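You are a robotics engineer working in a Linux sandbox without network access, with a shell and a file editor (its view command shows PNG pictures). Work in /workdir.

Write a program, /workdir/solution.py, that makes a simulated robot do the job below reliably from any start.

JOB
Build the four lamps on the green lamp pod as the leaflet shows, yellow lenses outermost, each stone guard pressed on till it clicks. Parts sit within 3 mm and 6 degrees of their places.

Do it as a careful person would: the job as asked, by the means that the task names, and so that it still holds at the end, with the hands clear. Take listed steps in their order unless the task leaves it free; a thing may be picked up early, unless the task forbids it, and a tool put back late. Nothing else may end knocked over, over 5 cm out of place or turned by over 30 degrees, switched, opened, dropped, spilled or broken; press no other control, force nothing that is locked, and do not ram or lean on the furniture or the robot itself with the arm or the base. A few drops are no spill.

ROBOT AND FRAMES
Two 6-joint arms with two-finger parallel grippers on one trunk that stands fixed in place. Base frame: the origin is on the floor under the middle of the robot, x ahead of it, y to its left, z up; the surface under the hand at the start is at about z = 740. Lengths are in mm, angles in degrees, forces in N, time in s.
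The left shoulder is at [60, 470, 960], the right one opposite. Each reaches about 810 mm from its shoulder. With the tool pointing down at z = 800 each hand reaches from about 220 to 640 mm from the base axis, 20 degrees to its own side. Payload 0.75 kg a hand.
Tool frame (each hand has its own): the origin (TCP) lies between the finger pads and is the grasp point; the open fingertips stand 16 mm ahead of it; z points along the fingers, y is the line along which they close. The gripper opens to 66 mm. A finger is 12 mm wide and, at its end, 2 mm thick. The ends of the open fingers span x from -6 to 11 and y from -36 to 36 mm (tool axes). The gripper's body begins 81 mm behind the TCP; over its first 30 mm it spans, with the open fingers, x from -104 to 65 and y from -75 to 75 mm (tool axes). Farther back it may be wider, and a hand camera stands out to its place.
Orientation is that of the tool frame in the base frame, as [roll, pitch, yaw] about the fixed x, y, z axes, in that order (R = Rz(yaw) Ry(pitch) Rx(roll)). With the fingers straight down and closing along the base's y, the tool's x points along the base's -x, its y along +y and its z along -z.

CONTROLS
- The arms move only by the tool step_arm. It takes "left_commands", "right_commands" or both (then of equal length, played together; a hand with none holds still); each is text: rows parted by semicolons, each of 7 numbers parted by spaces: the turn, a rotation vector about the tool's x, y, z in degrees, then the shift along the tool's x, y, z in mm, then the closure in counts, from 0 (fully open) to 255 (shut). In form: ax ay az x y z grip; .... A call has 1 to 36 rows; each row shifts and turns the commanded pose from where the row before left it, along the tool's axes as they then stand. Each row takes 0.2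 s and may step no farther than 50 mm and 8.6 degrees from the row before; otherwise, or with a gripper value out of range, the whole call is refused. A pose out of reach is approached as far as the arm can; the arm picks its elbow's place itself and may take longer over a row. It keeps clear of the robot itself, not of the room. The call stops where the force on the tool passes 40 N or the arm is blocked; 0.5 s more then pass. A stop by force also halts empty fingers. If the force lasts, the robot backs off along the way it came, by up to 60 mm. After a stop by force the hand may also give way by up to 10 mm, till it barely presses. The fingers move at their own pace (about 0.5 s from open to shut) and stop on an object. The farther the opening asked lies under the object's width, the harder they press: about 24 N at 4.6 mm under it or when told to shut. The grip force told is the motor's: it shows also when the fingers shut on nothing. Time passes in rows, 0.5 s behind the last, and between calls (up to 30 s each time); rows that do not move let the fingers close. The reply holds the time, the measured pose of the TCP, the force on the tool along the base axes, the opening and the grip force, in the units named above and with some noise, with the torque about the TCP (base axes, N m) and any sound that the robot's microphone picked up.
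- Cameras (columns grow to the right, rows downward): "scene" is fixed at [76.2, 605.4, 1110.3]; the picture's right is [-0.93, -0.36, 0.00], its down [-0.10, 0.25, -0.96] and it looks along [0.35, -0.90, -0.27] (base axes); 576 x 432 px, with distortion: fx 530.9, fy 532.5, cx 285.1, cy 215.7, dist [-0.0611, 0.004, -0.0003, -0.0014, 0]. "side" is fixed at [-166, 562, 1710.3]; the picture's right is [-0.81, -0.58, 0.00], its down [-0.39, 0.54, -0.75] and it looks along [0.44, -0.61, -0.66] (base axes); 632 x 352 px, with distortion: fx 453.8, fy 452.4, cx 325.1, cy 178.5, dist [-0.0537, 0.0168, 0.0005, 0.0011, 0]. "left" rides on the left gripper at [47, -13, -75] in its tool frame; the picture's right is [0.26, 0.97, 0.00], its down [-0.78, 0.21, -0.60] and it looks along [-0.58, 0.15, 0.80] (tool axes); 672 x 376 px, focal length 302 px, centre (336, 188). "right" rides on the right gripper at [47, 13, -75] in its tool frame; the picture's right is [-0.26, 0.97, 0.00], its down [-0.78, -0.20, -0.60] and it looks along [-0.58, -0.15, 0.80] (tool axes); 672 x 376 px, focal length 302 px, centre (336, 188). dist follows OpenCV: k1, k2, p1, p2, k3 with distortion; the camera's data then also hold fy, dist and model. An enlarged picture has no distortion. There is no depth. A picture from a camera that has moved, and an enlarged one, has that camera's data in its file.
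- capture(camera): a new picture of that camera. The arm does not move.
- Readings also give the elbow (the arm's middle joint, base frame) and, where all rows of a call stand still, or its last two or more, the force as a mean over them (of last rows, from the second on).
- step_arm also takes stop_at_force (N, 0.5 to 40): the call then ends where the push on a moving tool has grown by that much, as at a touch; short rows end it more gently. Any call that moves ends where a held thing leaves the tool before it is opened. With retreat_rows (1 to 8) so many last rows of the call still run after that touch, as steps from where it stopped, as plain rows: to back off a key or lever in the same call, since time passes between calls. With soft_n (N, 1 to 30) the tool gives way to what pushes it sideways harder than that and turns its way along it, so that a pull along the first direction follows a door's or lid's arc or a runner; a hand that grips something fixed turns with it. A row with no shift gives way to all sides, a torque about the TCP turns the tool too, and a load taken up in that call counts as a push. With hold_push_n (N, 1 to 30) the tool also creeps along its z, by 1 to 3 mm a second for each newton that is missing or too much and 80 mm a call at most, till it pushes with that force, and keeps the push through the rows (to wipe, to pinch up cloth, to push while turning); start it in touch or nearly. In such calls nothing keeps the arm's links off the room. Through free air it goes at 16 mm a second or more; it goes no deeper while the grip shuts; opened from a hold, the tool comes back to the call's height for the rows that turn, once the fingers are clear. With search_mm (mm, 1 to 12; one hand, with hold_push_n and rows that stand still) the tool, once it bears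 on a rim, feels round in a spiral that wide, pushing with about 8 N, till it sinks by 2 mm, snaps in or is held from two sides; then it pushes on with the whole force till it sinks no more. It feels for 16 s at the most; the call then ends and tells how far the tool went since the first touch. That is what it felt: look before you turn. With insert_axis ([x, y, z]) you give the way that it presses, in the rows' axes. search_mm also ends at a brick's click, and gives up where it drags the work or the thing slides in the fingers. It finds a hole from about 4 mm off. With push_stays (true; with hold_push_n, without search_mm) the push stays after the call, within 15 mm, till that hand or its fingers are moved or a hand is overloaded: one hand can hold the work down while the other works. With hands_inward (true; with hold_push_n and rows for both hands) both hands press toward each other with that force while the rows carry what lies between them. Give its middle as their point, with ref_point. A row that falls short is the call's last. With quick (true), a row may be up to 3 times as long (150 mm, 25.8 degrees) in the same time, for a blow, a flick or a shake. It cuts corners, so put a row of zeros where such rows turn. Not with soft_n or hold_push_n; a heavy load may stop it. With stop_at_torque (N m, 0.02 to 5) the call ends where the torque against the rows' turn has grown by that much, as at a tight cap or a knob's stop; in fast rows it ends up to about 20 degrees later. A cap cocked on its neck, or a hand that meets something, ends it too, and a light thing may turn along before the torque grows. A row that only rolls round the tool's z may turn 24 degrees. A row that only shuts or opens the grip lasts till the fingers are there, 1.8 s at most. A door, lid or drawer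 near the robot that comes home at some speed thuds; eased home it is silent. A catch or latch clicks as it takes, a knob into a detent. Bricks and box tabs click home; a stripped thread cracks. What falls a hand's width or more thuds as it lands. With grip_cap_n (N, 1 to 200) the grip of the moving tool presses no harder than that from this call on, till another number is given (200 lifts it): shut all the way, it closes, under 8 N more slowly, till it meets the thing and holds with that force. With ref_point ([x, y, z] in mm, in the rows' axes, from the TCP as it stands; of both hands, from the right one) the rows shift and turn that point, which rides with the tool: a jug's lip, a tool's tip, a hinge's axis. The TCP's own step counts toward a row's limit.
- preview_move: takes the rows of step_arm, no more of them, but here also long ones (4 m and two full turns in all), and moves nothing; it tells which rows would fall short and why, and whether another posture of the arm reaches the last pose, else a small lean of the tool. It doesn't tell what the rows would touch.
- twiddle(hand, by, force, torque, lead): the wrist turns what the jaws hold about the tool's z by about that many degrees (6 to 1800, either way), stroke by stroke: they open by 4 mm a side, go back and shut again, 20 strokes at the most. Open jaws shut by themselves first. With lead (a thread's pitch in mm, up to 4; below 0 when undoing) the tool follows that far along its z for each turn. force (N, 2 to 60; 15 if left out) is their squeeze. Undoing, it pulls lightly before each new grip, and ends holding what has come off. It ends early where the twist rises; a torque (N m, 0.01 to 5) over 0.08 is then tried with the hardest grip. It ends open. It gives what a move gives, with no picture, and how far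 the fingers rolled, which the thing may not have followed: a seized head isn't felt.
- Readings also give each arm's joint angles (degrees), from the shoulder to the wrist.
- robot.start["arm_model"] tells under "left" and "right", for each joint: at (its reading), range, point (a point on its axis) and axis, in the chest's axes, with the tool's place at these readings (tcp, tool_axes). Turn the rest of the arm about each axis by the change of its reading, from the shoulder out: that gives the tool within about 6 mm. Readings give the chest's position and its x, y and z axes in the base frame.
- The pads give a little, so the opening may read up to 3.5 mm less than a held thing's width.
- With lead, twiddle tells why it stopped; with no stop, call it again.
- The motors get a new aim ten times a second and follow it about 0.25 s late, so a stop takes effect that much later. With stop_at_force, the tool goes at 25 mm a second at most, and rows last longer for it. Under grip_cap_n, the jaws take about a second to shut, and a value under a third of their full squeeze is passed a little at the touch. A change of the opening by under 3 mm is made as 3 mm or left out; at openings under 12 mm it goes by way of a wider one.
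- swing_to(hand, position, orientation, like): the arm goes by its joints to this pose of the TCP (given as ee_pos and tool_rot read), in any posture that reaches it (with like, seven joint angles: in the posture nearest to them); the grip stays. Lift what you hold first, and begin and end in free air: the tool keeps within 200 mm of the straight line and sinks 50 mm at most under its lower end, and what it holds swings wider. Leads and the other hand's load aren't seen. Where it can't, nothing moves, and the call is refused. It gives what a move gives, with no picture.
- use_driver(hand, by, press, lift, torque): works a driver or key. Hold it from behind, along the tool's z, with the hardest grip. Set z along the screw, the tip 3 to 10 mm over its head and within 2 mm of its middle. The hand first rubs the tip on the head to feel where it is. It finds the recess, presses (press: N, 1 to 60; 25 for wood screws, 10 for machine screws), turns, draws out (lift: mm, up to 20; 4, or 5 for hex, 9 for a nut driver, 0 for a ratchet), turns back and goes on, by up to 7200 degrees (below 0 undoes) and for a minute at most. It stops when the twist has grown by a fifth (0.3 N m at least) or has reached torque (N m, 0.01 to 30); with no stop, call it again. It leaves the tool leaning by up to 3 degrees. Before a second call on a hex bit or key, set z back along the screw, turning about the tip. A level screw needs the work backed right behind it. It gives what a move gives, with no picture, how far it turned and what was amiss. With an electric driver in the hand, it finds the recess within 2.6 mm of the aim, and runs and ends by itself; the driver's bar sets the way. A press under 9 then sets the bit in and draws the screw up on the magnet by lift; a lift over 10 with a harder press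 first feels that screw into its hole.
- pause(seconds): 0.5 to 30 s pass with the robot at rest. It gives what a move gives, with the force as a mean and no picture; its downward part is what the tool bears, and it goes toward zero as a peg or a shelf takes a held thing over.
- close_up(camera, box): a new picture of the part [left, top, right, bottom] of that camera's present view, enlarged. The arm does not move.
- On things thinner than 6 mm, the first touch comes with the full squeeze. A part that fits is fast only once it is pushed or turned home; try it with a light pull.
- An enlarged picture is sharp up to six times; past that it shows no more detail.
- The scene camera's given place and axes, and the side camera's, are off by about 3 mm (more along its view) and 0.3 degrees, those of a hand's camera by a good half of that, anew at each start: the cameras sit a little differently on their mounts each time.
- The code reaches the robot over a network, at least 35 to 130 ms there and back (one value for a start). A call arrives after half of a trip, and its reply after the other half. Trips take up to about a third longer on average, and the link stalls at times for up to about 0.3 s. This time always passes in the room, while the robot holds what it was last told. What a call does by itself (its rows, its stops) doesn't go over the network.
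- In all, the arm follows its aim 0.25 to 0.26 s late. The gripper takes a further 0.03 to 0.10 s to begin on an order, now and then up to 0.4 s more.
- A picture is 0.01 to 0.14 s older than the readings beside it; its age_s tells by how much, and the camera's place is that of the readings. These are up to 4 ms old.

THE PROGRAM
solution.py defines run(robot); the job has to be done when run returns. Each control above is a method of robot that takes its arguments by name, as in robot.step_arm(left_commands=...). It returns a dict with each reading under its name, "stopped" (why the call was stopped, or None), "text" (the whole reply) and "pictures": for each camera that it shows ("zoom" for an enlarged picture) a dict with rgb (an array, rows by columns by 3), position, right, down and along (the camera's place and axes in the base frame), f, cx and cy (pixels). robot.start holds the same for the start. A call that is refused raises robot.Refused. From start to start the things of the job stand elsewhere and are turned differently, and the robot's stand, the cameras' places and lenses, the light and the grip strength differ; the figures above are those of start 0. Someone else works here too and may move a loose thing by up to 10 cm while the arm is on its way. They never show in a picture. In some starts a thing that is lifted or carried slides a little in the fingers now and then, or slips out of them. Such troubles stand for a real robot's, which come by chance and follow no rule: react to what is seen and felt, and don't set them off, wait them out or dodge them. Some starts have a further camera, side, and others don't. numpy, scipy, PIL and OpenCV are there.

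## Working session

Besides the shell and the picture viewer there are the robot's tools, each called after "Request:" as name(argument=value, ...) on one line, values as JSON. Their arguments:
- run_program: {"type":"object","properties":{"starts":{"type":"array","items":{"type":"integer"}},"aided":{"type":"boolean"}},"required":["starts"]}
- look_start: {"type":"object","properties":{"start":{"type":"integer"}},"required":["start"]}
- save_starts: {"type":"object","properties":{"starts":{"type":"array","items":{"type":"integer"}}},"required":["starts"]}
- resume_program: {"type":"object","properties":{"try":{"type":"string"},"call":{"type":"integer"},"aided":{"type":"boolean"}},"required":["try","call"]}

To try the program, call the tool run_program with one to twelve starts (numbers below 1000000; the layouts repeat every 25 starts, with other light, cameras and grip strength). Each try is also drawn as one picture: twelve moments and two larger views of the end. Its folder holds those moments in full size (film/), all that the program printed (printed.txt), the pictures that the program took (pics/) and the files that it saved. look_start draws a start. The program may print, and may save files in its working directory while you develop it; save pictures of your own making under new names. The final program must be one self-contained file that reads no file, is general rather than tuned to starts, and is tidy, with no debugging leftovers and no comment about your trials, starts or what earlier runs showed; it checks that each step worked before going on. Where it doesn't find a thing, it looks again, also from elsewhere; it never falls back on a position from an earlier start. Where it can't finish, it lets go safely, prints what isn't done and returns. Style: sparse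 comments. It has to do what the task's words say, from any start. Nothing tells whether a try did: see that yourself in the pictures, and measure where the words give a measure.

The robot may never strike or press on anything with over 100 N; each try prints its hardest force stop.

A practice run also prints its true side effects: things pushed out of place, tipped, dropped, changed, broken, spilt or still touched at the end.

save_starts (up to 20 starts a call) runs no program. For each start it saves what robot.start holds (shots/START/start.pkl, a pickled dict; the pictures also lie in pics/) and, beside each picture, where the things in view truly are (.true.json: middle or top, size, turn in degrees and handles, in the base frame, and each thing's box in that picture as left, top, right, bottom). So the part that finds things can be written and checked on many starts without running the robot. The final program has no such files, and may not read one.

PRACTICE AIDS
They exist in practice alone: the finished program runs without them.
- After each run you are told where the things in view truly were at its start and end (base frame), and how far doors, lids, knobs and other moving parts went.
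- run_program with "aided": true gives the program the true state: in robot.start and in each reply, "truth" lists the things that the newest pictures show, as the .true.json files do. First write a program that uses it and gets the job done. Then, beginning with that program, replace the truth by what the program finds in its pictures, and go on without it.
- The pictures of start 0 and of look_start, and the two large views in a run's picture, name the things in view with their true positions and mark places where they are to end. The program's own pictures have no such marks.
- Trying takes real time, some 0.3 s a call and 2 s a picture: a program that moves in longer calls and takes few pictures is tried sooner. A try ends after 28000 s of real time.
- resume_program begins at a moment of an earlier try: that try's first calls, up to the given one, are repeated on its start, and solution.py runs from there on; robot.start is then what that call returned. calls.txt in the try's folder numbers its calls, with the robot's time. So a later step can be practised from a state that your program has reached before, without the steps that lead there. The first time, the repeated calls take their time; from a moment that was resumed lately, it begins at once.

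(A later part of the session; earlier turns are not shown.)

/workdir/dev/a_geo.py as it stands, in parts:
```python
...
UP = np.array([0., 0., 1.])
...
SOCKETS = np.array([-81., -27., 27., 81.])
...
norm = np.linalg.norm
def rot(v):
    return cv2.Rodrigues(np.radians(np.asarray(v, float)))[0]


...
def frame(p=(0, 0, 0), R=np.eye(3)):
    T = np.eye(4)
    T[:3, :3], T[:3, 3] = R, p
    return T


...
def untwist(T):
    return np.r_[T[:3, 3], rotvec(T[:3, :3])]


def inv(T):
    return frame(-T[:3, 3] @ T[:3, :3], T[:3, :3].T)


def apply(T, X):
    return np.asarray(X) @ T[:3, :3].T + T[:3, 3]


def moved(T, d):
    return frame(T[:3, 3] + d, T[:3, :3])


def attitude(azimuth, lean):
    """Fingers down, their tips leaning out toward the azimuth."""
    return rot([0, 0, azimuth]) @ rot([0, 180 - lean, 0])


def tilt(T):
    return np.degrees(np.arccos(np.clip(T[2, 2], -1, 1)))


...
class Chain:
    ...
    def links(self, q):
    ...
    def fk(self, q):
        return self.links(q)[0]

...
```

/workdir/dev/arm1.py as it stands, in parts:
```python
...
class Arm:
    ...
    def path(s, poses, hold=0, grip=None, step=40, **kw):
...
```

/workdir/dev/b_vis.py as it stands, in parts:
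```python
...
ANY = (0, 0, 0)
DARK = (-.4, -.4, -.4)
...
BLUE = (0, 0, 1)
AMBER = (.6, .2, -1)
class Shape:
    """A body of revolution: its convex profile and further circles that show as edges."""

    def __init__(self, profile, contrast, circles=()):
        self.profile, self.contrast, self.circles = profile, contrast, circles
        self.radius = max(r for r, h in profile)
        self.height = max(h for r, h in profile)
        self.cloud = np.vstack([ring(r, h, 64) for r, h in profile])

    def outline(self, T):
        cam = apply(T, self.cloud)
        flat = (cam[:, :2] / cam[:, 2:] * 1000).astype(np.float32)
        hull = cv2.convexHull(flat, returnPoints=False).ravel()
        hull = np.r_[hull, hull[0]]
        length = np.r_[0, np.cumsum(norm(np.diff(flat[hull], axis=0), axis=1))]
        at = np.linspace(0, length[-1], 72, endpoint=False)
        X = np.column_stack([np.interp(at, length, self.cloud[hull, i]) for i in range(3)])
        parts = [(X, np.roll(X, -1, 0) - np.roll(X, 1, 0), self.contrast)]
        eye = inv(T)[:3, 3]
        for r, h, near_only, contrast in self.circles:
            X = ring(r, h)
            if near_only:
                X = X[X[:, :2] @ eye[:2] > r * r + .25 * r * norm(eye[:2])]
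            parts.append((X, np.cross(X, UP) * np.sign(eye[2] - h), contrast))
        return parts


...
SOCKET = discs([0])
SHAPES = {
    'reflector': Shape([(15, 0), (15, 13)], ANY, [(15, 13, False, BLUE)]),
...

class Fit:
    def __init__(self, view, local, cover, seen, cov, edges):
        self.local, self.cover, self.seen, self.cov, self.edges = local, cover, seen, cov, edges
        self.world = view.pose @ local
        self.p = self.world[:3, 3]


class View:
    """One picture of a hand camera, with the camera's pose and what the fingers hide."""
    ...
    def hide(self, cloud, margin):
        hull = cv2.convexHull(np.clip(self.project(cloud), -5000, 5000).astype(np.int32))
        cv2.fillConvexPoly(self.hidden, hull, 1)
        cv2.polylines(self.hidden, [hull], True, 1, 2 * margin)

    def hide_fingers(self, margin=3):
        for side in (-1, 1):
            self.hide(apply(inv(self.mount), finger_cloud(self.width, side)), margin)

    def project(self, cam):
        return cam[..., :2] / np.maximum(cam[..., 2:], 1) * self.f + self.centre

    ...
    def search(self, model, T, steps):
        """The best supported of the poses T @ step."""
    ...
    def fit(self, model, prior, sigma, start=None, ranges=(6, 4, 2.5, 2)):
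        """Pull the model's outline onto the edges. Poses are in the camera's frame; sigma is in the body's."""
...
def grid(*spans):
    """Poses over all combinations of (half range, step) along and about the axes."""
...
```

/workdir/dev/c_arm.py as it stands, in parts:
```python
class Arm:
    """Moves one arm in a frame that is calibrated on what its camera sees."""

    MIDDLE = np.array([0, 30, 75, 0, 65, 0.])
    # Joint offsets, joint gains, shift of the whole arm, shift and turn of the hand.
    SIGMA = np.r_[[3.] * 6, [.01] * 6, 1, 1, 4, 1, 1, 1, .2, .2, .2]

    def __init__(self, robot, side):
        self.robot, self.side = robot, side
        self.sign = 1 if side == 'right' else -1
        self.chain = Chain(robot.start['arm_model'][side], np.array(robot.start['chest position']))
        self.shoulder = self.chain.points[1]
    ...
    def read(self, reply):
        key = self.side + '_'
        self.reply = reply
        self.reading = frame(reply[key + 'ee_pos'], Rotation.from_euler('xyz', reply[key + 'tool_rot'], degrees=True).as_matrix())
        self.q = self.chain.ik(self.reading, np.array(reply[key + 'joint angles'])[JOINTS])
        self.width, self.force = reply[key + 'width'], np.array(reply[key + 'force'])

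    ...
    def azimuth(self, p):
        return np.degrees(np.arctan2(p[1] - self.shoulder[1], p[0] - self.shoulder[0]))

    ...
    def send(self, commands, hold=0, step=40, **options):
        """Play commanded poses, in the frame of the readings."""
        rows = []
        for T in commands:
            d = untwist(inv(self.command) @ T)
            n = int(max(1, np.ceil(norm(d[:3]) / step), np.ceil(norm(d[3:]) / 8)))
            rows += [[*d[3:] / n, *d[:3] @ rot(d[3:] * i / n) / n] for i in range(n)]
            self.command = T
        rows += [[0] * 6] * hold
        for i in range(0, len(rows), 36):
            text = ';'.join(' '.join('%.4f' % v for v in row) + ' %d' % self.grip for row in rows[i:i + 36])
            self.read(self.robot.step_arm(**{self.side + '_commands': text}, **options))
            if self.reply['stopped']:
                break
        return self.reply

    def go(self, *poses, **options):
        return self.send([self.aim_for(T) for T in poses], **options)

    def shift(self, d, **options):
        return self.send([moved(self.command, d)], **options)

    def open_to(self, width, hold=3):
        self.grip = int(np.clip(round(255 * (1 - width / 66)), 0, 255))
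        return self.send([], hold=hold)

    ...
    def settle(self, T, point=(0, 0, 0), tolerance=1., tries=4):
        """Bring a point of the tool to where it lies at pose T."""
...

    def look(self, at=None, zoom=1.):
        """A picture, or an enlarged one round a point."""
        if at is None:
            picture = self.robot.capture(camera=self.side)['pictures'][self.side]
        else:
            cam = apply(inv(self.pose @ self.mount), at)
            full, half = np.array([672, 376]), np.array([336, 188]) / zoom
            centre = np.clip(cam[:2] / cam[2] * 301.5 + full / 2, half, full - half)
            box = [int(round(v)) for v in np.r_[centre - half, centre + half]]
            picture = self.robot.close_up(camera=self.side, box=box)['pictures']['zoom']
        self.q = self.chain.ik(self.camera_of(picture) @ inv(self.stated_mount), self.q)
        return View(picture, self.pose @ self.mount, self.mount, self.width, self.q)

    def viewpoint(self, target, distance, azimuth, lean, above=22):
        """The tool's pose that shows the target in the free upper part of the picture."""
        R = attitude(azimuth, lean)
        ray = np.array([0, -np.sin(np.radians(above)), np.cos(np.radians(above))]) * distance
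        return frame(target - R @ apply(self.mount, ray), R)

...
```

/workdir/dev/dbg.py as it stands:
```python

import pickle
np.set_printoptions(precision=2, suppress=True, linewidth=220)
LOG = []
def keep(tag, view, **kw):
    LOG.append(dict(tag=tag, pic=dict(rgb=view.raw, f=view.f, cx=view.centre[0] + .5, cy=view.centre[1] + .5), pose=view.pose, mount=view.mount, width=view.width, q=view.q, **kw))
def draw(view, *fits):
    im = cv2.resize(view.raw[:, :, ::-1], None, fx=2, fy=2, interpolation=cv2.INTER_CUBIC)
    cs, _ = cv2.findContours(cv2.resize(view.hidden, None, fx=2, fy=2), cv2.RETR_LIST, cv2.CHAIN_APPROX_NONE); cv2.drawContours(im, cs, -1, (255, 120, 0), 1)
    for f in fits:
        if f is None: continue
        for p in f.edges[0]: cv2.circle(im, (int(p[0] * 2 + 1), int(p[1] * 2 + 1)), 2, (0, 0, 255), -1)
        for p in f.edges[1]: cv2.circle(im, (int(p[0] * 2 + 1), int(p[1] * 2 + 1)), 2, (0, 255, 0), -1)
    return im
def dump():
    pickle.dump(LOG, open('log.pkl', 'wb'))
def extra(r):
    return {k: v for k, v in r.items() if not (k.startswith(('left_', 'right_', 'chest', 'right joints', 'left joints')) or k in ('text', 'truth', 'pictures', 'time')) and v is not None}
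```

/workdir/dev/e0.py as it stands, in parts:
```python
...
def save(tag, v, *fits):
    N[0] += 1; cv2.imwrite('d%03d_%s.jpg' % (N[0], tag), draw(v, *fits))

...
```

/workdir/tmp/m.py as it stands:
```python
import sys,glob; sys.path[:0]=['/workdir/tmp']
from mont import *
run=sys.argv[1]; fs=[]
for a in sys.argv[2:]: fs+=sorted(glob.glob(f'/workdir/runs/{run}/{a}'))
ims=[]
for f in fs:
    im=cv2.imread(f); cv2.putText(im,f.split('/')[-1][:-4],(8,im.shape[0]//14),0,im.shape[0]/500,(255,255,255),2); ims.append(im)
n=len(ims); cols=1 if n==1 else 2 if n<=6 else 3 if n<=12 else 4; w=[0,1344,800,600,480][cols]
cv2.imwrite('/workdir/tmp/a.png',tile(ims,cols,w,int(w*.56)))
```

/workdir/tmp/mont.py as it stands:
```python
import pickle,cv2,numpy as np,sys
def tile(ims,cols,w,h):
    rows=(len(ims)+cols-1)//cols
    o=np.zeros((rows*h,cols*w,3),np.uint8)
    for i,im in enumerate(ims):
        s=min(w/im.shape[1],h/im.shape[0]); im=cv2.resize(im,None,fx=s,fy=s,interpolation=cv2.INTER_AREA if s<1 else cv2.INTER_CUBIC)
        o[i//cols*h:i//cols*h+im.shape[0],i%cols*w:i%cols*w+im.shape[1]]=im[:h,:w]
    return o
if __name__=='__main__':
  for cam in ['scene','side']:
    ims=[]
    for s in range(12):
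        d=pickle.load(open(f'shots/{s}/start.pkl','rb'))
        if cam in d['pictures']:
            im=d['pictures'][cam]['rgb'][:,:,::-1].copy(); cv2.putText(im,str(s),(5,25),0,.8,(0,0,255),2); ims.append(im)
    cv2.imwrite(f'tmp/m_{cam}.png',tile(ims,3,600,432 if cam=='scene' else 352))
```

View /workdir/tmp/b.png

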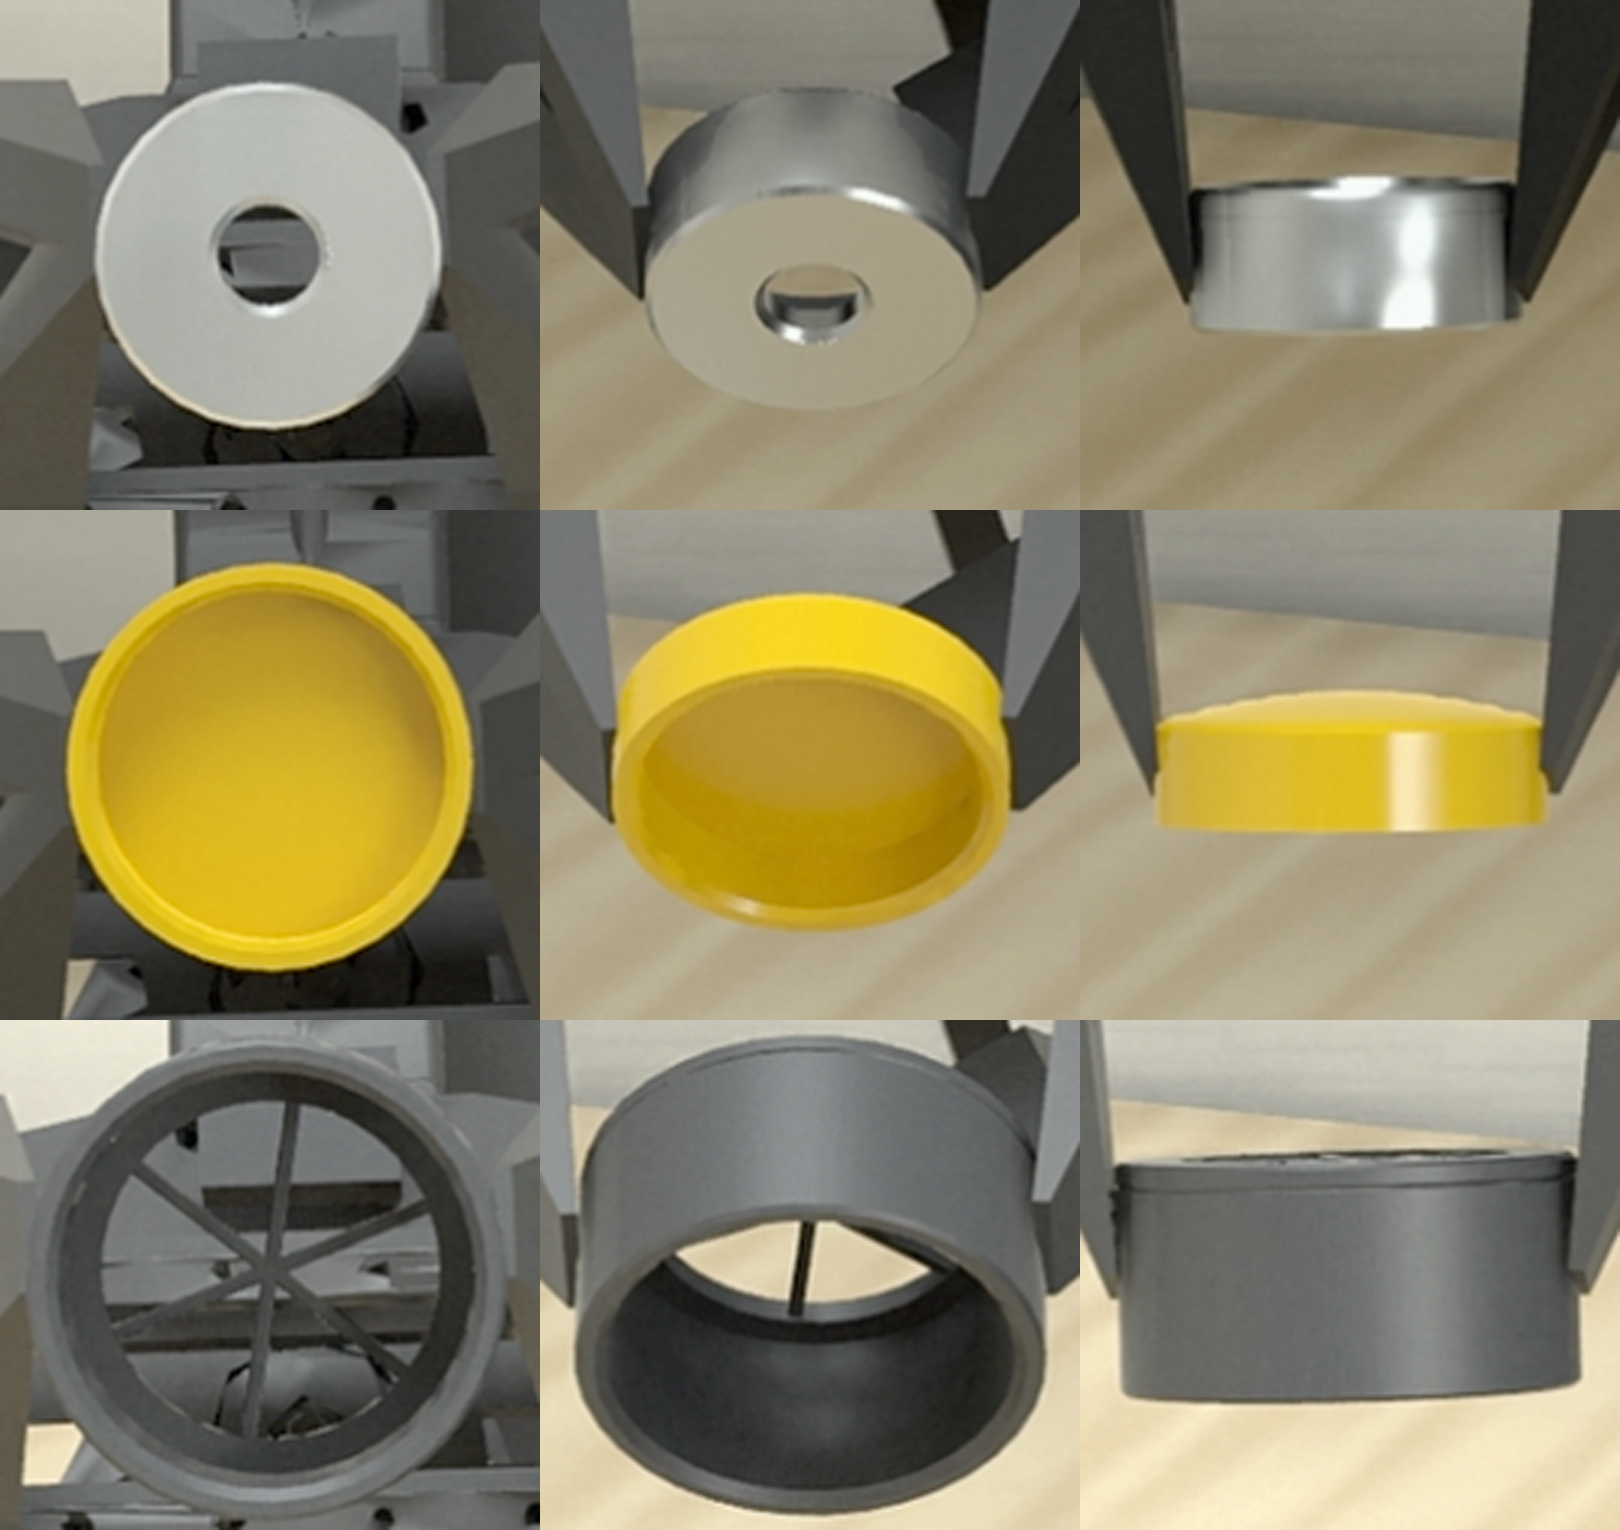

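```bash
cd /workdir; cat > tmp/lib.py <<'E'
import sys,glob
for f in ('a_geo','b_vis','c_arm','dbg'): exec(open(f'/workdir/dev/{f}.py').read())
sys.path[:0]=['/workdir/tmp']; from mont import tile
def load(run): return pickle.load(open(f'/workdir/runs/{run}/log.pkl','rb'))
def view(l,m=3):
    v=View(l['pic'],l['pose'],l['mount'],l['width'],l['q']); v.hide_fingers(m); return v
def crop(im,v,T,r=130):
    u=(v.project(apply(T,[0,0,8]))*2).astype(int); r=int(v.f/T[2,3]*27*2); im=cv2.copyMakeBorder(im,r,r,r,r,0); return im[u[1]:u[1]+2*r,u[0]:u[0]+2*r]
E
cat > tmp/s1.py <<'E'
exec(open('tmp/lib.py').read())
L=load('009_start4')+load('010_start4')
def refl(x): return Shape([(15-x[0],0),(15,x[0]),(15,x[1]-x[2]),(15-x[2],x[1])],ANY,[(x[3],x[1],False,BLUE)])
def lens(x,c,cs): return Shape([(x[0],0)]+[(r*x[0]/17.5,x[1]+x[2]*(1-(r/17.5)**2)) for r in (17.5,15,12,8,2)],c,[(x[0],x[1],True,BLUE)]*cs)
def guard(x): return Shape([(x[0]-.5,0),(x[0],.5),(x[0],x[1]-x[2]),(x[0]-x[2],x[1])],DARK,[(x[3],x[1],False,ANY)])
from scipy.optimize import minimize
ims=[]
for kind,mk,x in (('reflector',refl,[.6,13,.6,14.3]),('yellow',lambda x:lens(x,AMBER,0),[17.5,9,3]),('white',lambda x:lens(x,ANY,1),[17.5,9,3]),('guard',guard,[20.9,21,.5,15])):
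    D=[(view(l),l) for l in L if l['tag'] in ('see_'+kind,'at_'+kind)]
    if kind=='guard': D=D[2:]
    def ev(x):
        S=mk(x); o=[]
        for v,l in D:
            pr=inv(v.pose)@frame([*l['world'][:2,3],740]); st=v.search(S,pr,grid((4,.4),(4,.4))); o.append(v.fit(S,st,[5,5,1,.5,.5,.01],ranges=(4,3,2,2)))
        return o
    F=ev(x); print(kind,*['%.2f %s'%(f.cover,untwist(f.world)[2:5]) for f in F],sep='\n  ')
    ims+=[crop(draw(v,f),v,f.local) for (v,l),f in zip(D,F)][:4]
cv2.imwrite('tmp/a.png',tile(ims,4,450,450))
E
python tmp/s1.py
```

```text
reflector
  0.67 [739.28  -0.3    0.73]
  0.74 [740.29  -0.62   0.96]
  0.73 [738.86  -0.43   0.56]
  0.71 [739.51  -0.57   0.66]
  0.82 [740.55  -0.07   0.38]
  0.80 [740.89  -0.28   0.63]
yellow
  0.97 [739.82   0.11   0.39]
  0.86 [740.26   0.14   0.43]
  0.97 [740.14   0.1    0.24]
  0.86 [740.22   0.14   0.45]
white
  0.99 [739.94   0.     0.12]
  0.85 [740.05   0.02  -0.01]
guard
  0.91 [739.94  -0.05   0.41]
  0.88 [740.08  -0.13   0.44]
```

View /workdir/tmp/a.png

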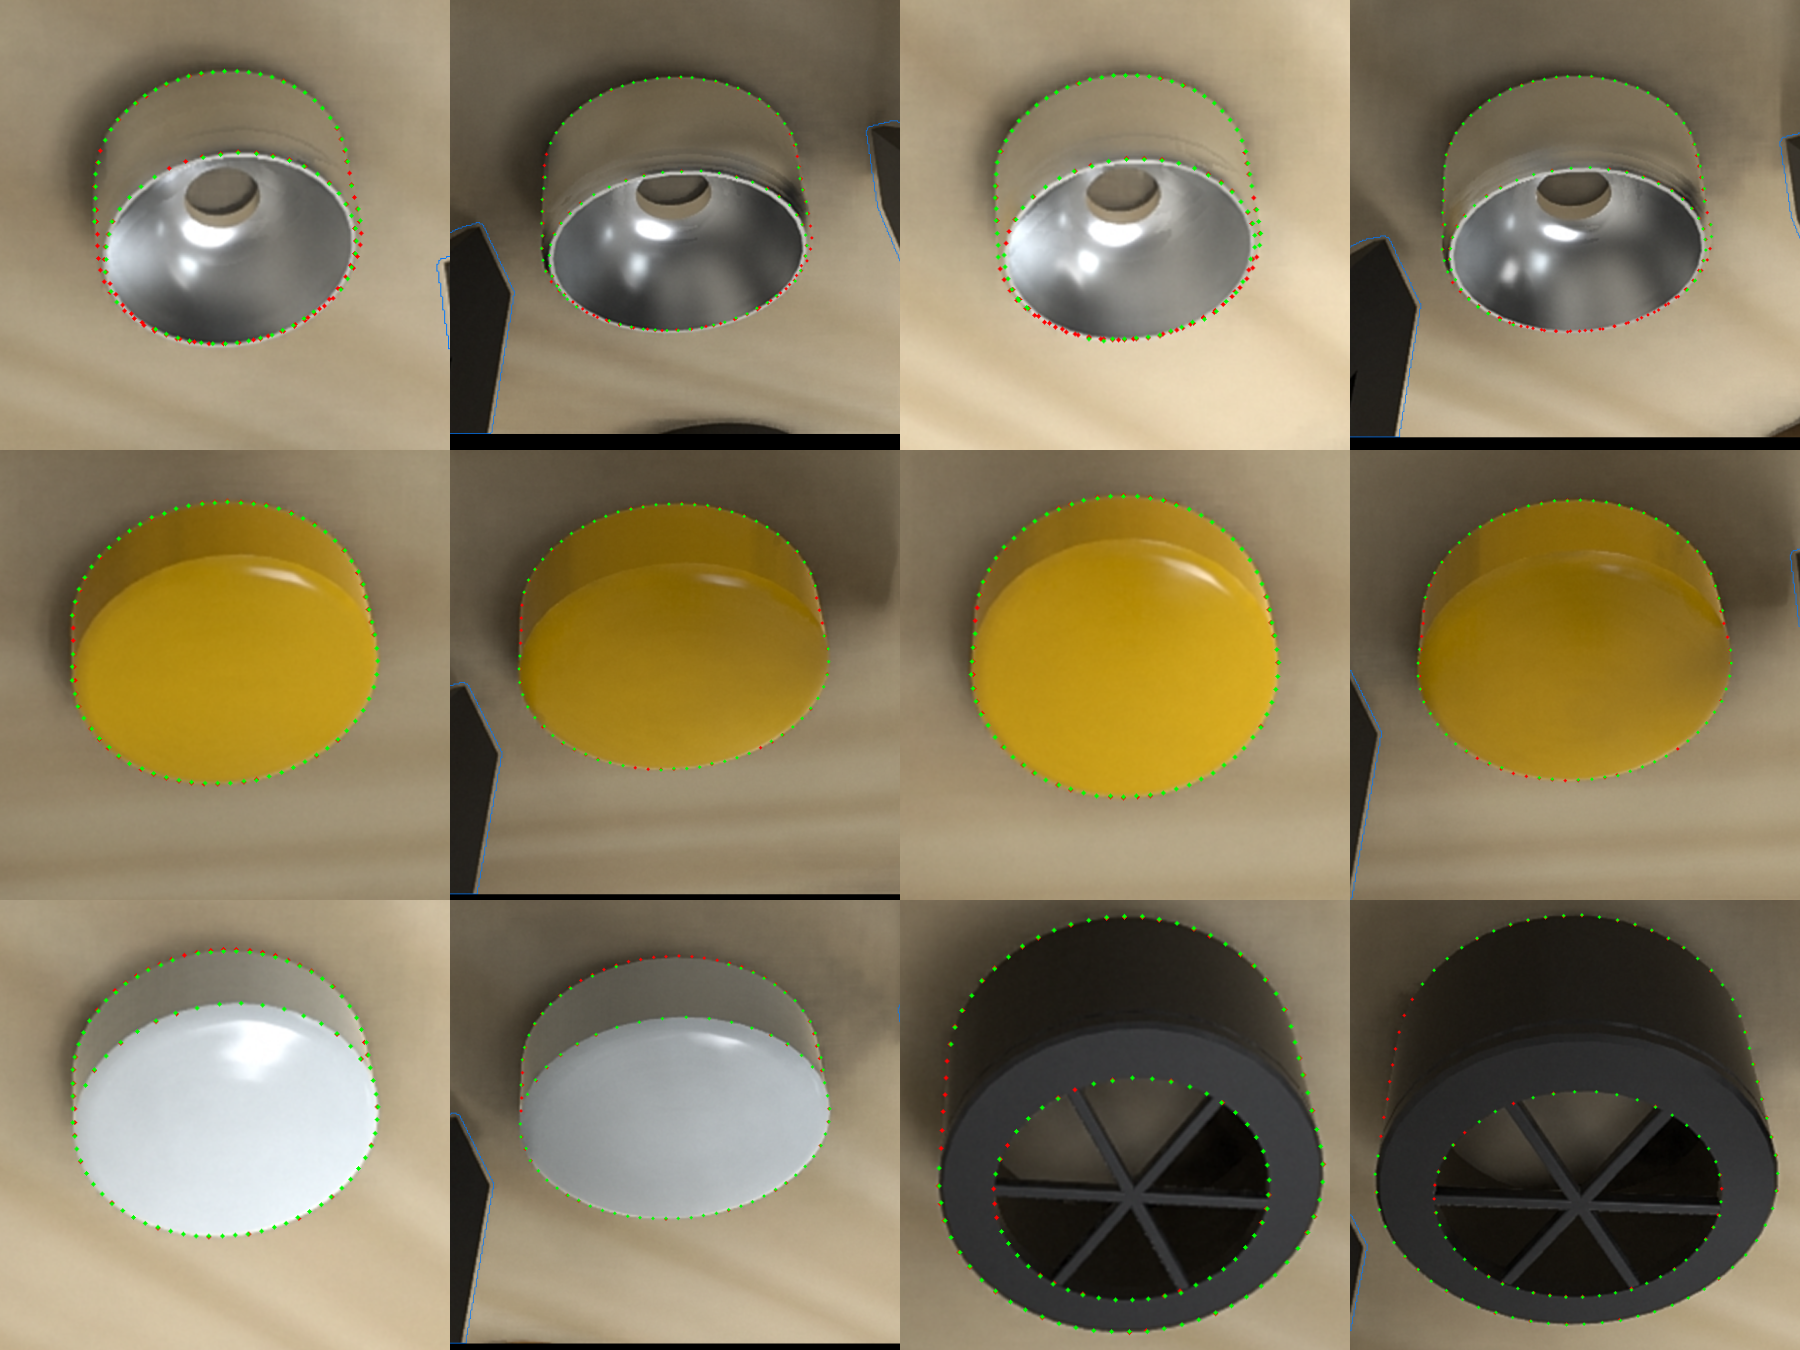

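```bash
cd /workdir; python - <<'E'
s=open('dev/b_vis.py').read()
a=s.index("SHAPES = {"); b=s.index("class Fit")
s=s[:a]+'''LENS = [(17.45, 0)] + [(r, 12 - 3 * (r / 17.45) ** 2) for r in (17.45, 15, 12, 8, 2)]
SHAPES = {
    'reflector': Shape([(14.5, 0), (14.95, .5), (14.95, 12.3), (14.3, 13)], ANY, [(14.3, 13, False, BLUE), (13.8, 13, False, DARK)], 11.5),
    'yellow': Shape(LENS, AMBER, [(17.45, 9, True, ANY)]),
    'white': Shape(LENS, ANY, [(17.45, 9, True, BLUE)]),
    'guard': Shape([(20.4, 0), (20.85, .5), (20.85, 20.5), (20.4, 21)], DARK, [(15, 21, False, ANY)]),
}


'''+s[b:]
s=s.replace("""    def __init__(self, profile, contrast, circles=()):
        self.profile, self.contrast, self.circles = profile, contrast, circles""","""    def __init__(self, profile, contrast, circles, clear_up_to=99):
        self.contrast, self.circles, self.clear_up_to = contrast, circles, clear_up_to""")
s=s.replace("""        parts = [(X, np.roll(X, -1, 0) - np.roll(X, 1, 0), self.contrast)]""","""        clear = X[:, 2] < self.clear_up_to
        parts = [(X[clear], (np.roll(X, -1, 0) - np.roll(X, 1, 0))[clear], self.contrast)]""")
open('dev/b_vis.py','w').write(s)
s=open('dev/c_arm.py').read()
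s=s.replace("""            if self.reply['stopped']:
                break""","""            if self.reply['stopped']:
                self.command = self.reading
                break""")
s=s.replace("""    def look(self""","""    def bearing(self, q, point, force):
        \"\"\"The command with which the soft joints, held at q, exert this force at a point of the tool.\"\"\"
        T, axes, points = self.chain.links(q)
        torque = np.cross(axes, (apply(T, point) - points) / 1000) @ force
        return self.chain.fk(q + self.lag + np.degrees(torque / self.STIFFNESS))

    def look(self""")
s=s.replace("    MIDDLE =","    STIFFNESS = np.array([43, 245, 227, 78, 37, 10.4])\n    MIDDLE =")
open('dev/c_arm.py','w').write(s)
s=open('dev/dbg.py').read()
s=s.replace("'pictures', 'time')","'pictures', 'time', 'stops so far')")
open('dev/dbg.py','w').write(s)
E
cat > dev/e3.py <<'E'
import builtins
def quiet(f, *a, **k):
    p = builtins.print; builtins.print = lambda *a, **k: None
    try: return f(*a, **k)
    finally: builtins.print = p

def see_held(v, S, held):
    prior = inv(v.mount) @ held
    steps = frame([0, 0, 6]) @ grid((3, .6), (0, 1), (3, .6), (0, 1), (30, 2.5)) @ frame([0, 0, -6])
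    return v.fit(S, v.search(S, prior, steps), [3, .7, 3, .7, 5, .01])

def trial(A, kind, held, pod, k, lean, below, base, top, seat, err, slope, release=False):
    S = SHAPES[kind]; B = SOCKET if below is None else SHAPES[below]
    c = apply(pod, [0, SOCKETS[k], 0]); az = A.azimuth(c); Z = rot([0, 0, az])
    def pose(p): return frame(p, Z) @ inv(held)
    A.go(pose(c + (top + 28) * UP), hold=3)
    def both(tag, c, target=True):
        nonlocal held
        v = A.look(apply(A.pose @ held, [0, 0, -8]), 2); v.hide_fingers(); h = see_held(v, S, held); held = A.mount @ h.local
        v.hide(apply(h.local, S.cloud), 3); prior = inv(v.pose) @ frame(c + base * UP)
        t = v.fit(B, prior, [3, 3, .7, .5, .5, .01], v.search(B, prior, grid((6, .4), (6, .4)))) if target else None
        keep(tag + kind, v, world=h.world, target=t and t.world, below=below); save(tag + kind, v, h, t)
        return h, t
    h, t = both('over_', c); c = t.p - base * UP
    A.trace = []; A.settle(pose(c + Z @ [*err, 0] + (top + 3.5) * UP), held[:3, 3], .5, 5); f0 = A.force
    e0 = (apply(A.pose, held[:3, 3]) - c) @ Z; depth = e0[2] - seat + 1.5; n = int(depth / 1.3)
    s = np.linspace(0, depth, n + 1)[1:]; lead = e0[2] - top
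    A.send([moved(A.command, Z @ [slope * np.clip(d - lead + 1, 0, 5), 0, -d]) for d in s], hold=2)
    e1 = (apply(A.pose, held[:3, 3]) - c) @ Z
    h2, _ = both('down_', c, False); ok = h2.p[2] - c[2] < seat + 2.5 and tilt(h2.world) < 6
    print(kind, 'OK  ' if ok else 'FAIL', 'slope', slope, 'n', len(A.trace), 'hover', e0[:2], '%.1f' % (e0[2] - top), 'end', e1[:2], 'seen', (h2.p - c) @ Z, 'tilt %.0f' % tilt(h2.world), 'fz %.0f' % (A.force - f0)[2], 'cov %.2f %.2f' % (h.cover, t.cover), 'tz %.1f' % (c[2] - 760), extra(A.reply) or '')
    if release and kind == 'guard':
        q0 = A.q.copy(); pt = apply(held, [0, 0, 10])
        for F in (4, 8, 12, 16, 20, 24, 28):
            A.send([A.bearing(q0, pt, [0, 0, -F])], step=5, hold=2); print('  press', F, (apply(A.pose, held[:3, 3]) - c) @ Z, (A.force - f0) @ Z, A.width, extra(A.reply))
        print(A.reply['text'])
        h2, _ = both('pressed_', c, False); print('  seen', (h2.p - c) @ Z, tilt(h2.world))
        A.send([A.bearing(A.q, pt, [0, 0, 0])], step=10, hold=2)
    if release: A.open_to(2 * S.radius + 12)
    A.shift(40 * UP, step=8)
    return held, ok

def run(robot):
    R, L = Arm(robot, 'right'), Arm(robot, 'left')
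    truth = robot.start['truth']; lean = 15; k = 1
    try:
        L.send([frame([250, 420, 900], attitude(0, 0))])
        pod = quiet(calibrate, R)
        px = [t['centre'][0] + 98 for t in truth if t['name'] == 'red terminal'][0]
        def nearest(name):
            truth = robot.capture(camera='side')['truth']
            t = min((t for t in truth if t['name'] == name and t['centre'][2] < 755), key=lambda t: abs(np.hypot(t['centre'][0] - 60, t['centre'][1] + 470) - 480))
            return apply(pod, [t['centre'][0] - px, t['centre'][1] + 160, -20])
        def fetch(kind, name):
            g = nearest(name); R.go(R.viewpoint(g, 150, R.azimuth(g), lean)); g = nearest(name)
            return quiet(pick, R, kind, g, lean), g
        held, g = fetch('reflector', 'reflector')
        for e in ((-2, 0), (2, 0), (0, 2)): held, ok = trial(R, 'reflector', held, pod, k, lean, None, 0, 9, 0, e, 0)
        trial(R, 'reflector', held, pod, k, lean, None, 0, 9, 0, (0, 0), 0, True)
        for kind, name, below, base, top, seat in (('yellow', 'yellow lamp lens', 'reflector', 0, 13, 6.5), ('guard', 'stone guard', 'yellow', 6.5, 15.5, 3)):
            held, g = fetch(kind, name); h0 = held
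            T = [((x, 0), 0) for x in (-2.5, -1.6, -.8, 0, .8)] + [((x, 0), .5) for x in (-3, -2, -1, 0)] + [((-1, y), .3) for y in (-1.6, -.8, .8, 1.6)]
            for e, sl in T:
                held, ok = trial(R, kind, held, pod, k, lean, below, base, top, seat, e, sl)
                if norm(untwist(inv(h0) @ held)[3:]) > 6:
                    az = R.azimuth(g); P = frame(g + 3 * UP, rot([0, 0, az])) @ inv(h0); R.go(moved(P, 60 * UP)); R.go(P, step=10, hold=2); R.open_to(60); R.shift(50 * UP)
                    held = h0 = quiet(pick, R, kind, g, lean)
            trial(R, kind, held, pod, k, lean, below, base, top, seat, (-1, 0), .3, True)
    finally:
        dump()
E
cat dev/a_geo.py dev/b_vis.py dev/c_arm.py dev/dbg.py dev/e0.py dev/e3.py > solution.py
```

```text
(no output)
```

Request:
run_program(starts=[4], aided=true)

```text
start 4: the program ran to its end; ended at 728 s after 414 calls; force stops 0; side effects: none; picture: runs/011_start4/film.png
truly, at the start (base frame, mm): reflector middle [382.0, 39.0, 746.0], turned 91.0 degrees; yellow lamp lens middle [503.0, -363.0, 746.0], turned 85.0 degrees; reflector middle [336.0, -185.0, 746.0], turned 91.0 degrees; white lamp lens middle [254.0, -165.0, 746.0], turned -104.0 degrees; reflector middle [313.0, 82.0, 746.0], turned -53.0 degrees; white lamp lens middle [351.0, -41.0, 746.0], turned -151.0 degrees; reflector middle [357.0, -390.0, 746.0], turned -179.0 degrees; yellow lamp lens middle [436.0, -6.0, 746.0], turned 171.0 degrees; stone guard middle [406.0, -134.0, 750.0], turned -66.0 degrees; stone guard middle [374.0, -303.0, 750.0], turned -12.0 degrees; stone guard middle [436.0, -224.0, 750.0], turned 84.0 degrees; stone guard middle [300.0, -413.0, 750.0], turned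 -94.0 degrees; red terminal middle [417.0, 145.0, 767.0], turned -90.0 degrees; black terminal middle [463.0, 145.0, 767.0], turned -90.0 degrees; lamp pod middle [515.0, -160.0, 755.0], turned -90.0 degrees; terminal board middle [462.0, 145.0, 746.0], turned -90.0 degrees
truly, at the end (base frame, mm): reflector middle [382.0, 39.0, 746.0], turned 91.0 degrees; yellow lamp lens middle [572.0, -164.0, 746.0], turned 109.0 degrees; reflector middle [505.0, -226.0, 756.0], turned 76.0 degrees; white lamp lens middle [254.0, -165.0, 746.0], turned -104.0 degrees; reflector middle [313.0, 82.0, 746.0], turned -53.0 degrees; white lamp lens middle [351.0, -41.0, 746.0], turned -151.0 degrees; reflector middle [357.0, -390.0, 746.0], turned -179.0 degrees; yellow lamp lens middle [436.0, -6.0, 746.0], turned 171.0 degrees; stone guard middle [519.0, -187.0, 761.0], turned -74.0 degrees; stone guard middle [374.0, -303.0, 750.0], turned -12.0 degrees; stone guard middle [412.0, -223.0, 750.0], turned 74.0 degrees; stone guard middle [300.0, -413.0, 750.0], turned -94.0 degrees; lamp pod middle [477.0, -182.0, 755.0], turned -101.0 degrees; cell strap middle [325.0, 340.0, 749.0], turned -90.0 degrees; green cell middle [405.0, 407.0, 759.0], turned -90.0 degrees; leaflet middle [730.0, -163.0, 873.0], turned -106.0 degrees
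2 
guard OK   slope 0 n 5 hover [2.72 0.59] 2.8 end [4.78 0.75] seen [4.37 0.89 3.72] tilt 0 fz 0 cov 0.94 0.10 tz 0.2 
guard OK   slope 0.5 n 3 hover [-3.    0.15] 3.9 end [3.37 0.85] seen [3.34 1.09 4.59] tilt 1 fz 1 cov 0.91 0.18 tz 0.1 
guard OK   slope 0.5 n 2 hover [-2.3  -0.02] 3.3 end [3.59 2.26] seen [3.21 1.97 3.86] tilt 0 fz 1 cov 0.89 0.14 tz -0.0 
guard OK   slope 0.5 n 5 hover [0.23 1.46] 4.2 end [4.46 1.91] seen [3.94 1.98 4.69] tilt 0 fz 2 cov 0.95 0.09 tz 0.0 
guard OK   slope 0.5 n 5 hover [0.5  1.01] 3.1 end [4.13 1.2 ] seen [3.85 1.41 2.72] tilt 0 fz 1 cov 0.90 0.04 tz 0.0 
guard FAIL slope 0.3 n 5 hover [-1.81 -1.8 ] 2.6 end [ 2.28 -1.12] seen [ 2.35 -1.03  5.78] tilt 0 fz 0 cov 0.88 0.08 tz -0.0 
guard OK   slope 0.3 n 2 hover [-0.77 -0.49] 2.7 end [ 1.6  -0.44] seen [1.48 0.06 4.3 ] tilt 0 fz 0 cov 0.95 0.14 tz 0.0 
guard FAIL slope 0.3 n 3 hover [-1.02  1.04] 2.5 end [2.22 1.33] seen [1.84 1.45 5.72] tilt 0 fz -0 cov 0.95 0.02 tz 0.0 
guard OK   slope 0.3 n 5 hover [-1.63  2.78] 3.7 end [-0.11  3.07] seen [-0.2   3.42  2.57] tilt 0 fz 0 cov 0.96 0.02 tz -0.0 
guard OK   slope 0.3 n 5 hover [-1.54  0.11] 4.5 end [0.99 1.29] seen [1.   1.48 1.72] tilt 0 fz 2 cov 0.94 0.17 tz -0.0 
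  press 4 [-0.25  1.54 -0.67] [-1.14 -1.06  3.9 ] 40.0 {}
  press 8 [-0.07  1.53 -0.68] [6.16 0.04 8.7 ] 40.0 {}
  press 12 [-0.12  1.48 -0.67] [ 7.97 -1.22 11.8 ] 40.0 {}
  press 16 [-0.08  1.43 -0.88] [ 9.9   0.17 14.5 ] 40.0 {}
  press 20 [-0.09  1.33 -1.08] [ 4.77 -0.86 18.6 ] 40.0 {}
  press 24 [-0.13  1.34 -1.19] [12.5 -0.4 21.1] 40.0 {}
  press 28 [-0.27  1.34 -1.58] [11.39  0.65 23.5 ] 40.0 {}
time: 723.0
left_ee_pos: [249.1, 415.0, 899.4]
left_tool_rot: [-178.5, 0.1, 179.9]
left_force: [-0.4, -0.4, 0.5]
left_mean force: [-0.1, -0.17, -0.17]
left_wrist_torque: [-0.03, -0.03, 0.05]
left_width: 66.0
left_grasp_force: 0.1
left_joint angles: [14.8, -22.1, 0.0, 144.6, 1.7, 57.1, 13.7]
left_elbow: [4.1, 484.9, 1260.1]
right_ee_pos: [514.0, -186.0, 783.4]
right_tool_rot: [-178.3, 13.8, -145.4]
right_force: [2.4, 1.1, 25.1]
right_mean force: [3.45, 1.49, 24.85]
right_wrist_torque: [0.25, 0.12, -0.06]
right_width: 40.0
right_grasp_force: 30.7
right_joint angles: [32.5, 40.8, 0.0, 83.8, -1.7, 41.6, -0.9]
right_elbow: [263.0, -341.1, 1148.1]
right joints allow a turn about the tool's z of: [170.0, -170.0]
chest position: [-0.7, 0.2, 960.2]
chest axes: [[1.0, 0.0, 0.0003], [0.0, 1.0, -0.0002], [-0.0003, 0.0002, 1.0]]
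  seen [-0.57  1.9  -0.68] 1.711989584370406
```

```bash
cd /workdir; cut -c1-200 runs/011_start4/printed.txt | head -36
```

```text
reflector OK   slope 0 n 5 hover [-3.45  0.72] 2.9 end [-0.63  0.66] seen [-0.8   0.93  1.06] tilt 0 fz 0 cov 0.79 0.97 tz -0.0 
reflector OK   slope 0 n 5 hover [1.43 0.03] 3.1 end [3.54 0.04] seen [3.07 0.32 0.84] tilt 0 fz 2 cov 0.84 0.97 tz 0.1 
reflector FAIL slope 0 n 2 hover [-0.05  2.1 ] 2.6 end [3.42 1.6 ] seen [2.91 1.94 7.48] tilt 1 fz 6 cov 0.81 1.00 tz -0.0 
reflector OK   slope 0 n 5 hover [ 0.03 -0.25] 3.8 end [ 1.19 -0.06] seen [1.07 0.67 0.14] tilt 0 fz 0 cov 0.85 0.09 tz 0.1 
yellow FAIL slope 0 n 5 hover [-2.92  0.17] 3.1 end [-0.96  0.09] seen [-1.23  0.42  9.47] tilt 1 fz 3 cov 0.93 0.71 tz -0.1 
yellow FAIL slope 0 n 4 hover [-1.29 -0.28] 3.0 end [ 0.95 -0.15] seen [0.97 0.12 9.32] tilt 0 fz 2 cov 0.94 0.62 tz -0.2 
yellow OK   slope 0 n 3 hover [-0.96  0.18] 3.6 end [0.92 0.25] seen [0.87 0.4  8.26] tilt 0 fz 0 cov 0.92 0.66 tz -0.3 
yellow FAIL slope 0 n 3 hover [ 0.15 -0.27] 4.4 end [4.07 0.88] seen [ 3.4   1.03 11.88] tilt 5 fz 5 cov 0.92 0.29 tz 0.0 
yellow FAIL slope 0 n 5 hover [ 0.29 -0.71] 3.6 end [4.11 0.28] seen [ 3.89  0.41 12.43] tilt 2 fz 6 cov 0.86 0.32 tz -0.1 
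yellow FAIL slope 0.5 n 1 hover [-3.19  0.29] 3.8 end [3.01 1.19] seen [ 2.08  1.03 11.95] tilt 7 fz 6 cov 0.88 0.32 tz 0.1 
yellow FAIL slope 0.5 n 5 hover [-3.29  0.23] 4.3 end [3.65 1.66] seen [ 3.14  1.74 12.28] tilt 4 fz 6 cov 0.92 0.30 tz -0.0 
yellow FAIL slope 0.5 n 1 hover [-1.1  -0.29] 3.1 end [4.9  0.18] seen [ 4.47  0.42 12.68] tilt 0 fz 5 cov 0.97 0.28 tz -0.2 
yellow FAIL slope 0.5 n 4 hover [-0.13 -0.25] 3.4 end [7.45 1.51] seen [ 6.99  1.63 12.38] tilt 1 fz 6 cov 0.90 0.30 tz 0.0 
yellow FAIL slope 0.3 n 5 hover [-0.09 -2.06] 4.2 end [ 4.98 -0.78] seen [ 4.57 -0.41 12.41] tilt 0 fz 5 cov 0.92 0.21 tz -0.1 
yellow FAIL slope 0.3 n 1 hover [-1.04 -1.16] 3.2 end [3.39 0.03] seen [ 3.24  0.13 12.49] tilt 0 fz 6 cov 0.96 0.33 tz 0.1 
yellow FAIL slope 0.3 n 1 hover [-0.9   0.36] 4.1 end [5.03 1.89] seen [ 4.67  1.92 12.3 ] tilt 0 fz 6 cov 0.96 0.33 tz 0.2 
yellow FAIL slope 0.3 n 2 hover [-1.28  1.69] 3.7 end [4.15 1.9 ] seen [ 3.84  2.2  12.53] tilt 0 fz 4 cov 0.97 0.25 tz 0.0 
yellow FAIL slope 0.3 n 3 hover [-0.91  0.47] 3.0 end [4.26 0.84] seen [ 3.81  1.19 12.26] tilt 0 fz 7 cov 0.94 0.30 tz 0.2 
guard OK   slope 0 n 5 hover [-2.26  0.24] 3.7 end [0.5  0.69] seen [0.16 0.85 3.91] tilt 0 fz 2 cov 0.91 0.14 tz -0.1 
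guard FAIL slope 0 n 4 hover [-2.08 -0.1 ] 3.4 end [3.8  1.72] seen [ 1.65  1.7  11.  ] tilt 5 fz 6 cov 0.94 0.06 tz 0.2 
guard FAIL slope 0 n 4 hover [-0.93 -0.23] 4.2 end [5.12 0.22] seen [1.92 0.36 9.74] tilt 10 fz 6 cov 0.95 0.08 tz 0.2 
guard FAIL slope 0 n 2 hover [-0.32 -0.14] 3.5 end [4.7  0.62] seen [1.55 0.68 9.52] tilt 10 fz 5 cov 0.95 0.10 tz 0.2 
guard OK   slope 0 n 5 hover [2.72 0.59] 2.8 end [4.78 0.75] seen [4.37 0.89 3.72] tilt 0 fz 0 cov 0.94 0.10 tz 0.2 
guard OK   slope 0.5 n 3 hover [-3.    0.15] 3.9 end [3.37 0.85] seen [3.34 1.09 4.59] tilt 1 fz 1 cov 0.91 0.18 tz 0.1 
guard OK   slope 0.5 n 2 hover [-2.3  -0.02] 3.3 end [3.59 2.26] seen [3.21 1.97 3.86] tilt 0 fz 1 cov 0.89 0.14 tz -0.0 
guard OK   slope 0.5 n 5 hover [0.23 1.46] 4.2 end [4.46 1.91] seen [3.94 1.98 4.69] tilt 0 fz 2 cov 0.95 0.09 tz 0.0 
guard OK   slope 0.5 n 5 hover [0.5  1.01] 3.1 end [4.13 1.2 ] seen [3.85 1.41 2.72] tilt 0 fz 1 cov 0.90 0.04 tz 0.0 
guard FAIL slope 0.3 n 5 hover [-1.81 -1.8 ] 2.6 end [ 2.28 -1.12] seen [ 2.35 -1.03  5.78] tilt 0 fz 0 cov 0.88 0.08 tz -0.0 
guard OK   slope 0.3 n 2 hover [-0.77 -0.49] 2.7 end [ 1.6  -0.44] seen [1.48 0.06 4.3 ] tilt 0 fz 0 cov 0.95 0.14 tz 0.0 
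guard FAIL slope 0.3 n 3 hover [-1.02  1.04] 2.5 end [2.22 1.33] seen [1.84 1.45 5.72] tilt 0 fz -0 cov 0.95 0.02 tz 0.0 
guard OK   slope 0.3 n 5 hover [-1.63  2.78] 3.7 end [-0.11  3.07] seen [-0.2   3.42  2.57] tilt 0 fz 0 cov 0.96 0.02 tz -0.0 
guard OK   slope 0.3 n 5 hover [-1.54  0.11] 4.5 end [0.99 1.29] seen [1.   1.48 1.72] tilt 0 fz 2 cov 0.94 0.17 tz -0.0 
  press 4 [-0.25  1.54 -0.67] [-1.14 -1.06  3.9 ] 40.0 {}
  press 8 [-0.07  1.53 -0.68] [6.16 0.04 8.7 ] 40.0 {}
  press 12 [-0.12  1.48 -0.67] [ 7.97 -1.22 11.8 ] 40.0 {}
  press 16 [-0.08  1.43 -0.88] [ 9.9   0.17 14.5 ] 40.0 {}
```

```bash
cd /workdir; python tmp/m.py 011_start4 'd00[4-9]*' 'd01[015689]*' 
```

```text
(no output)
```

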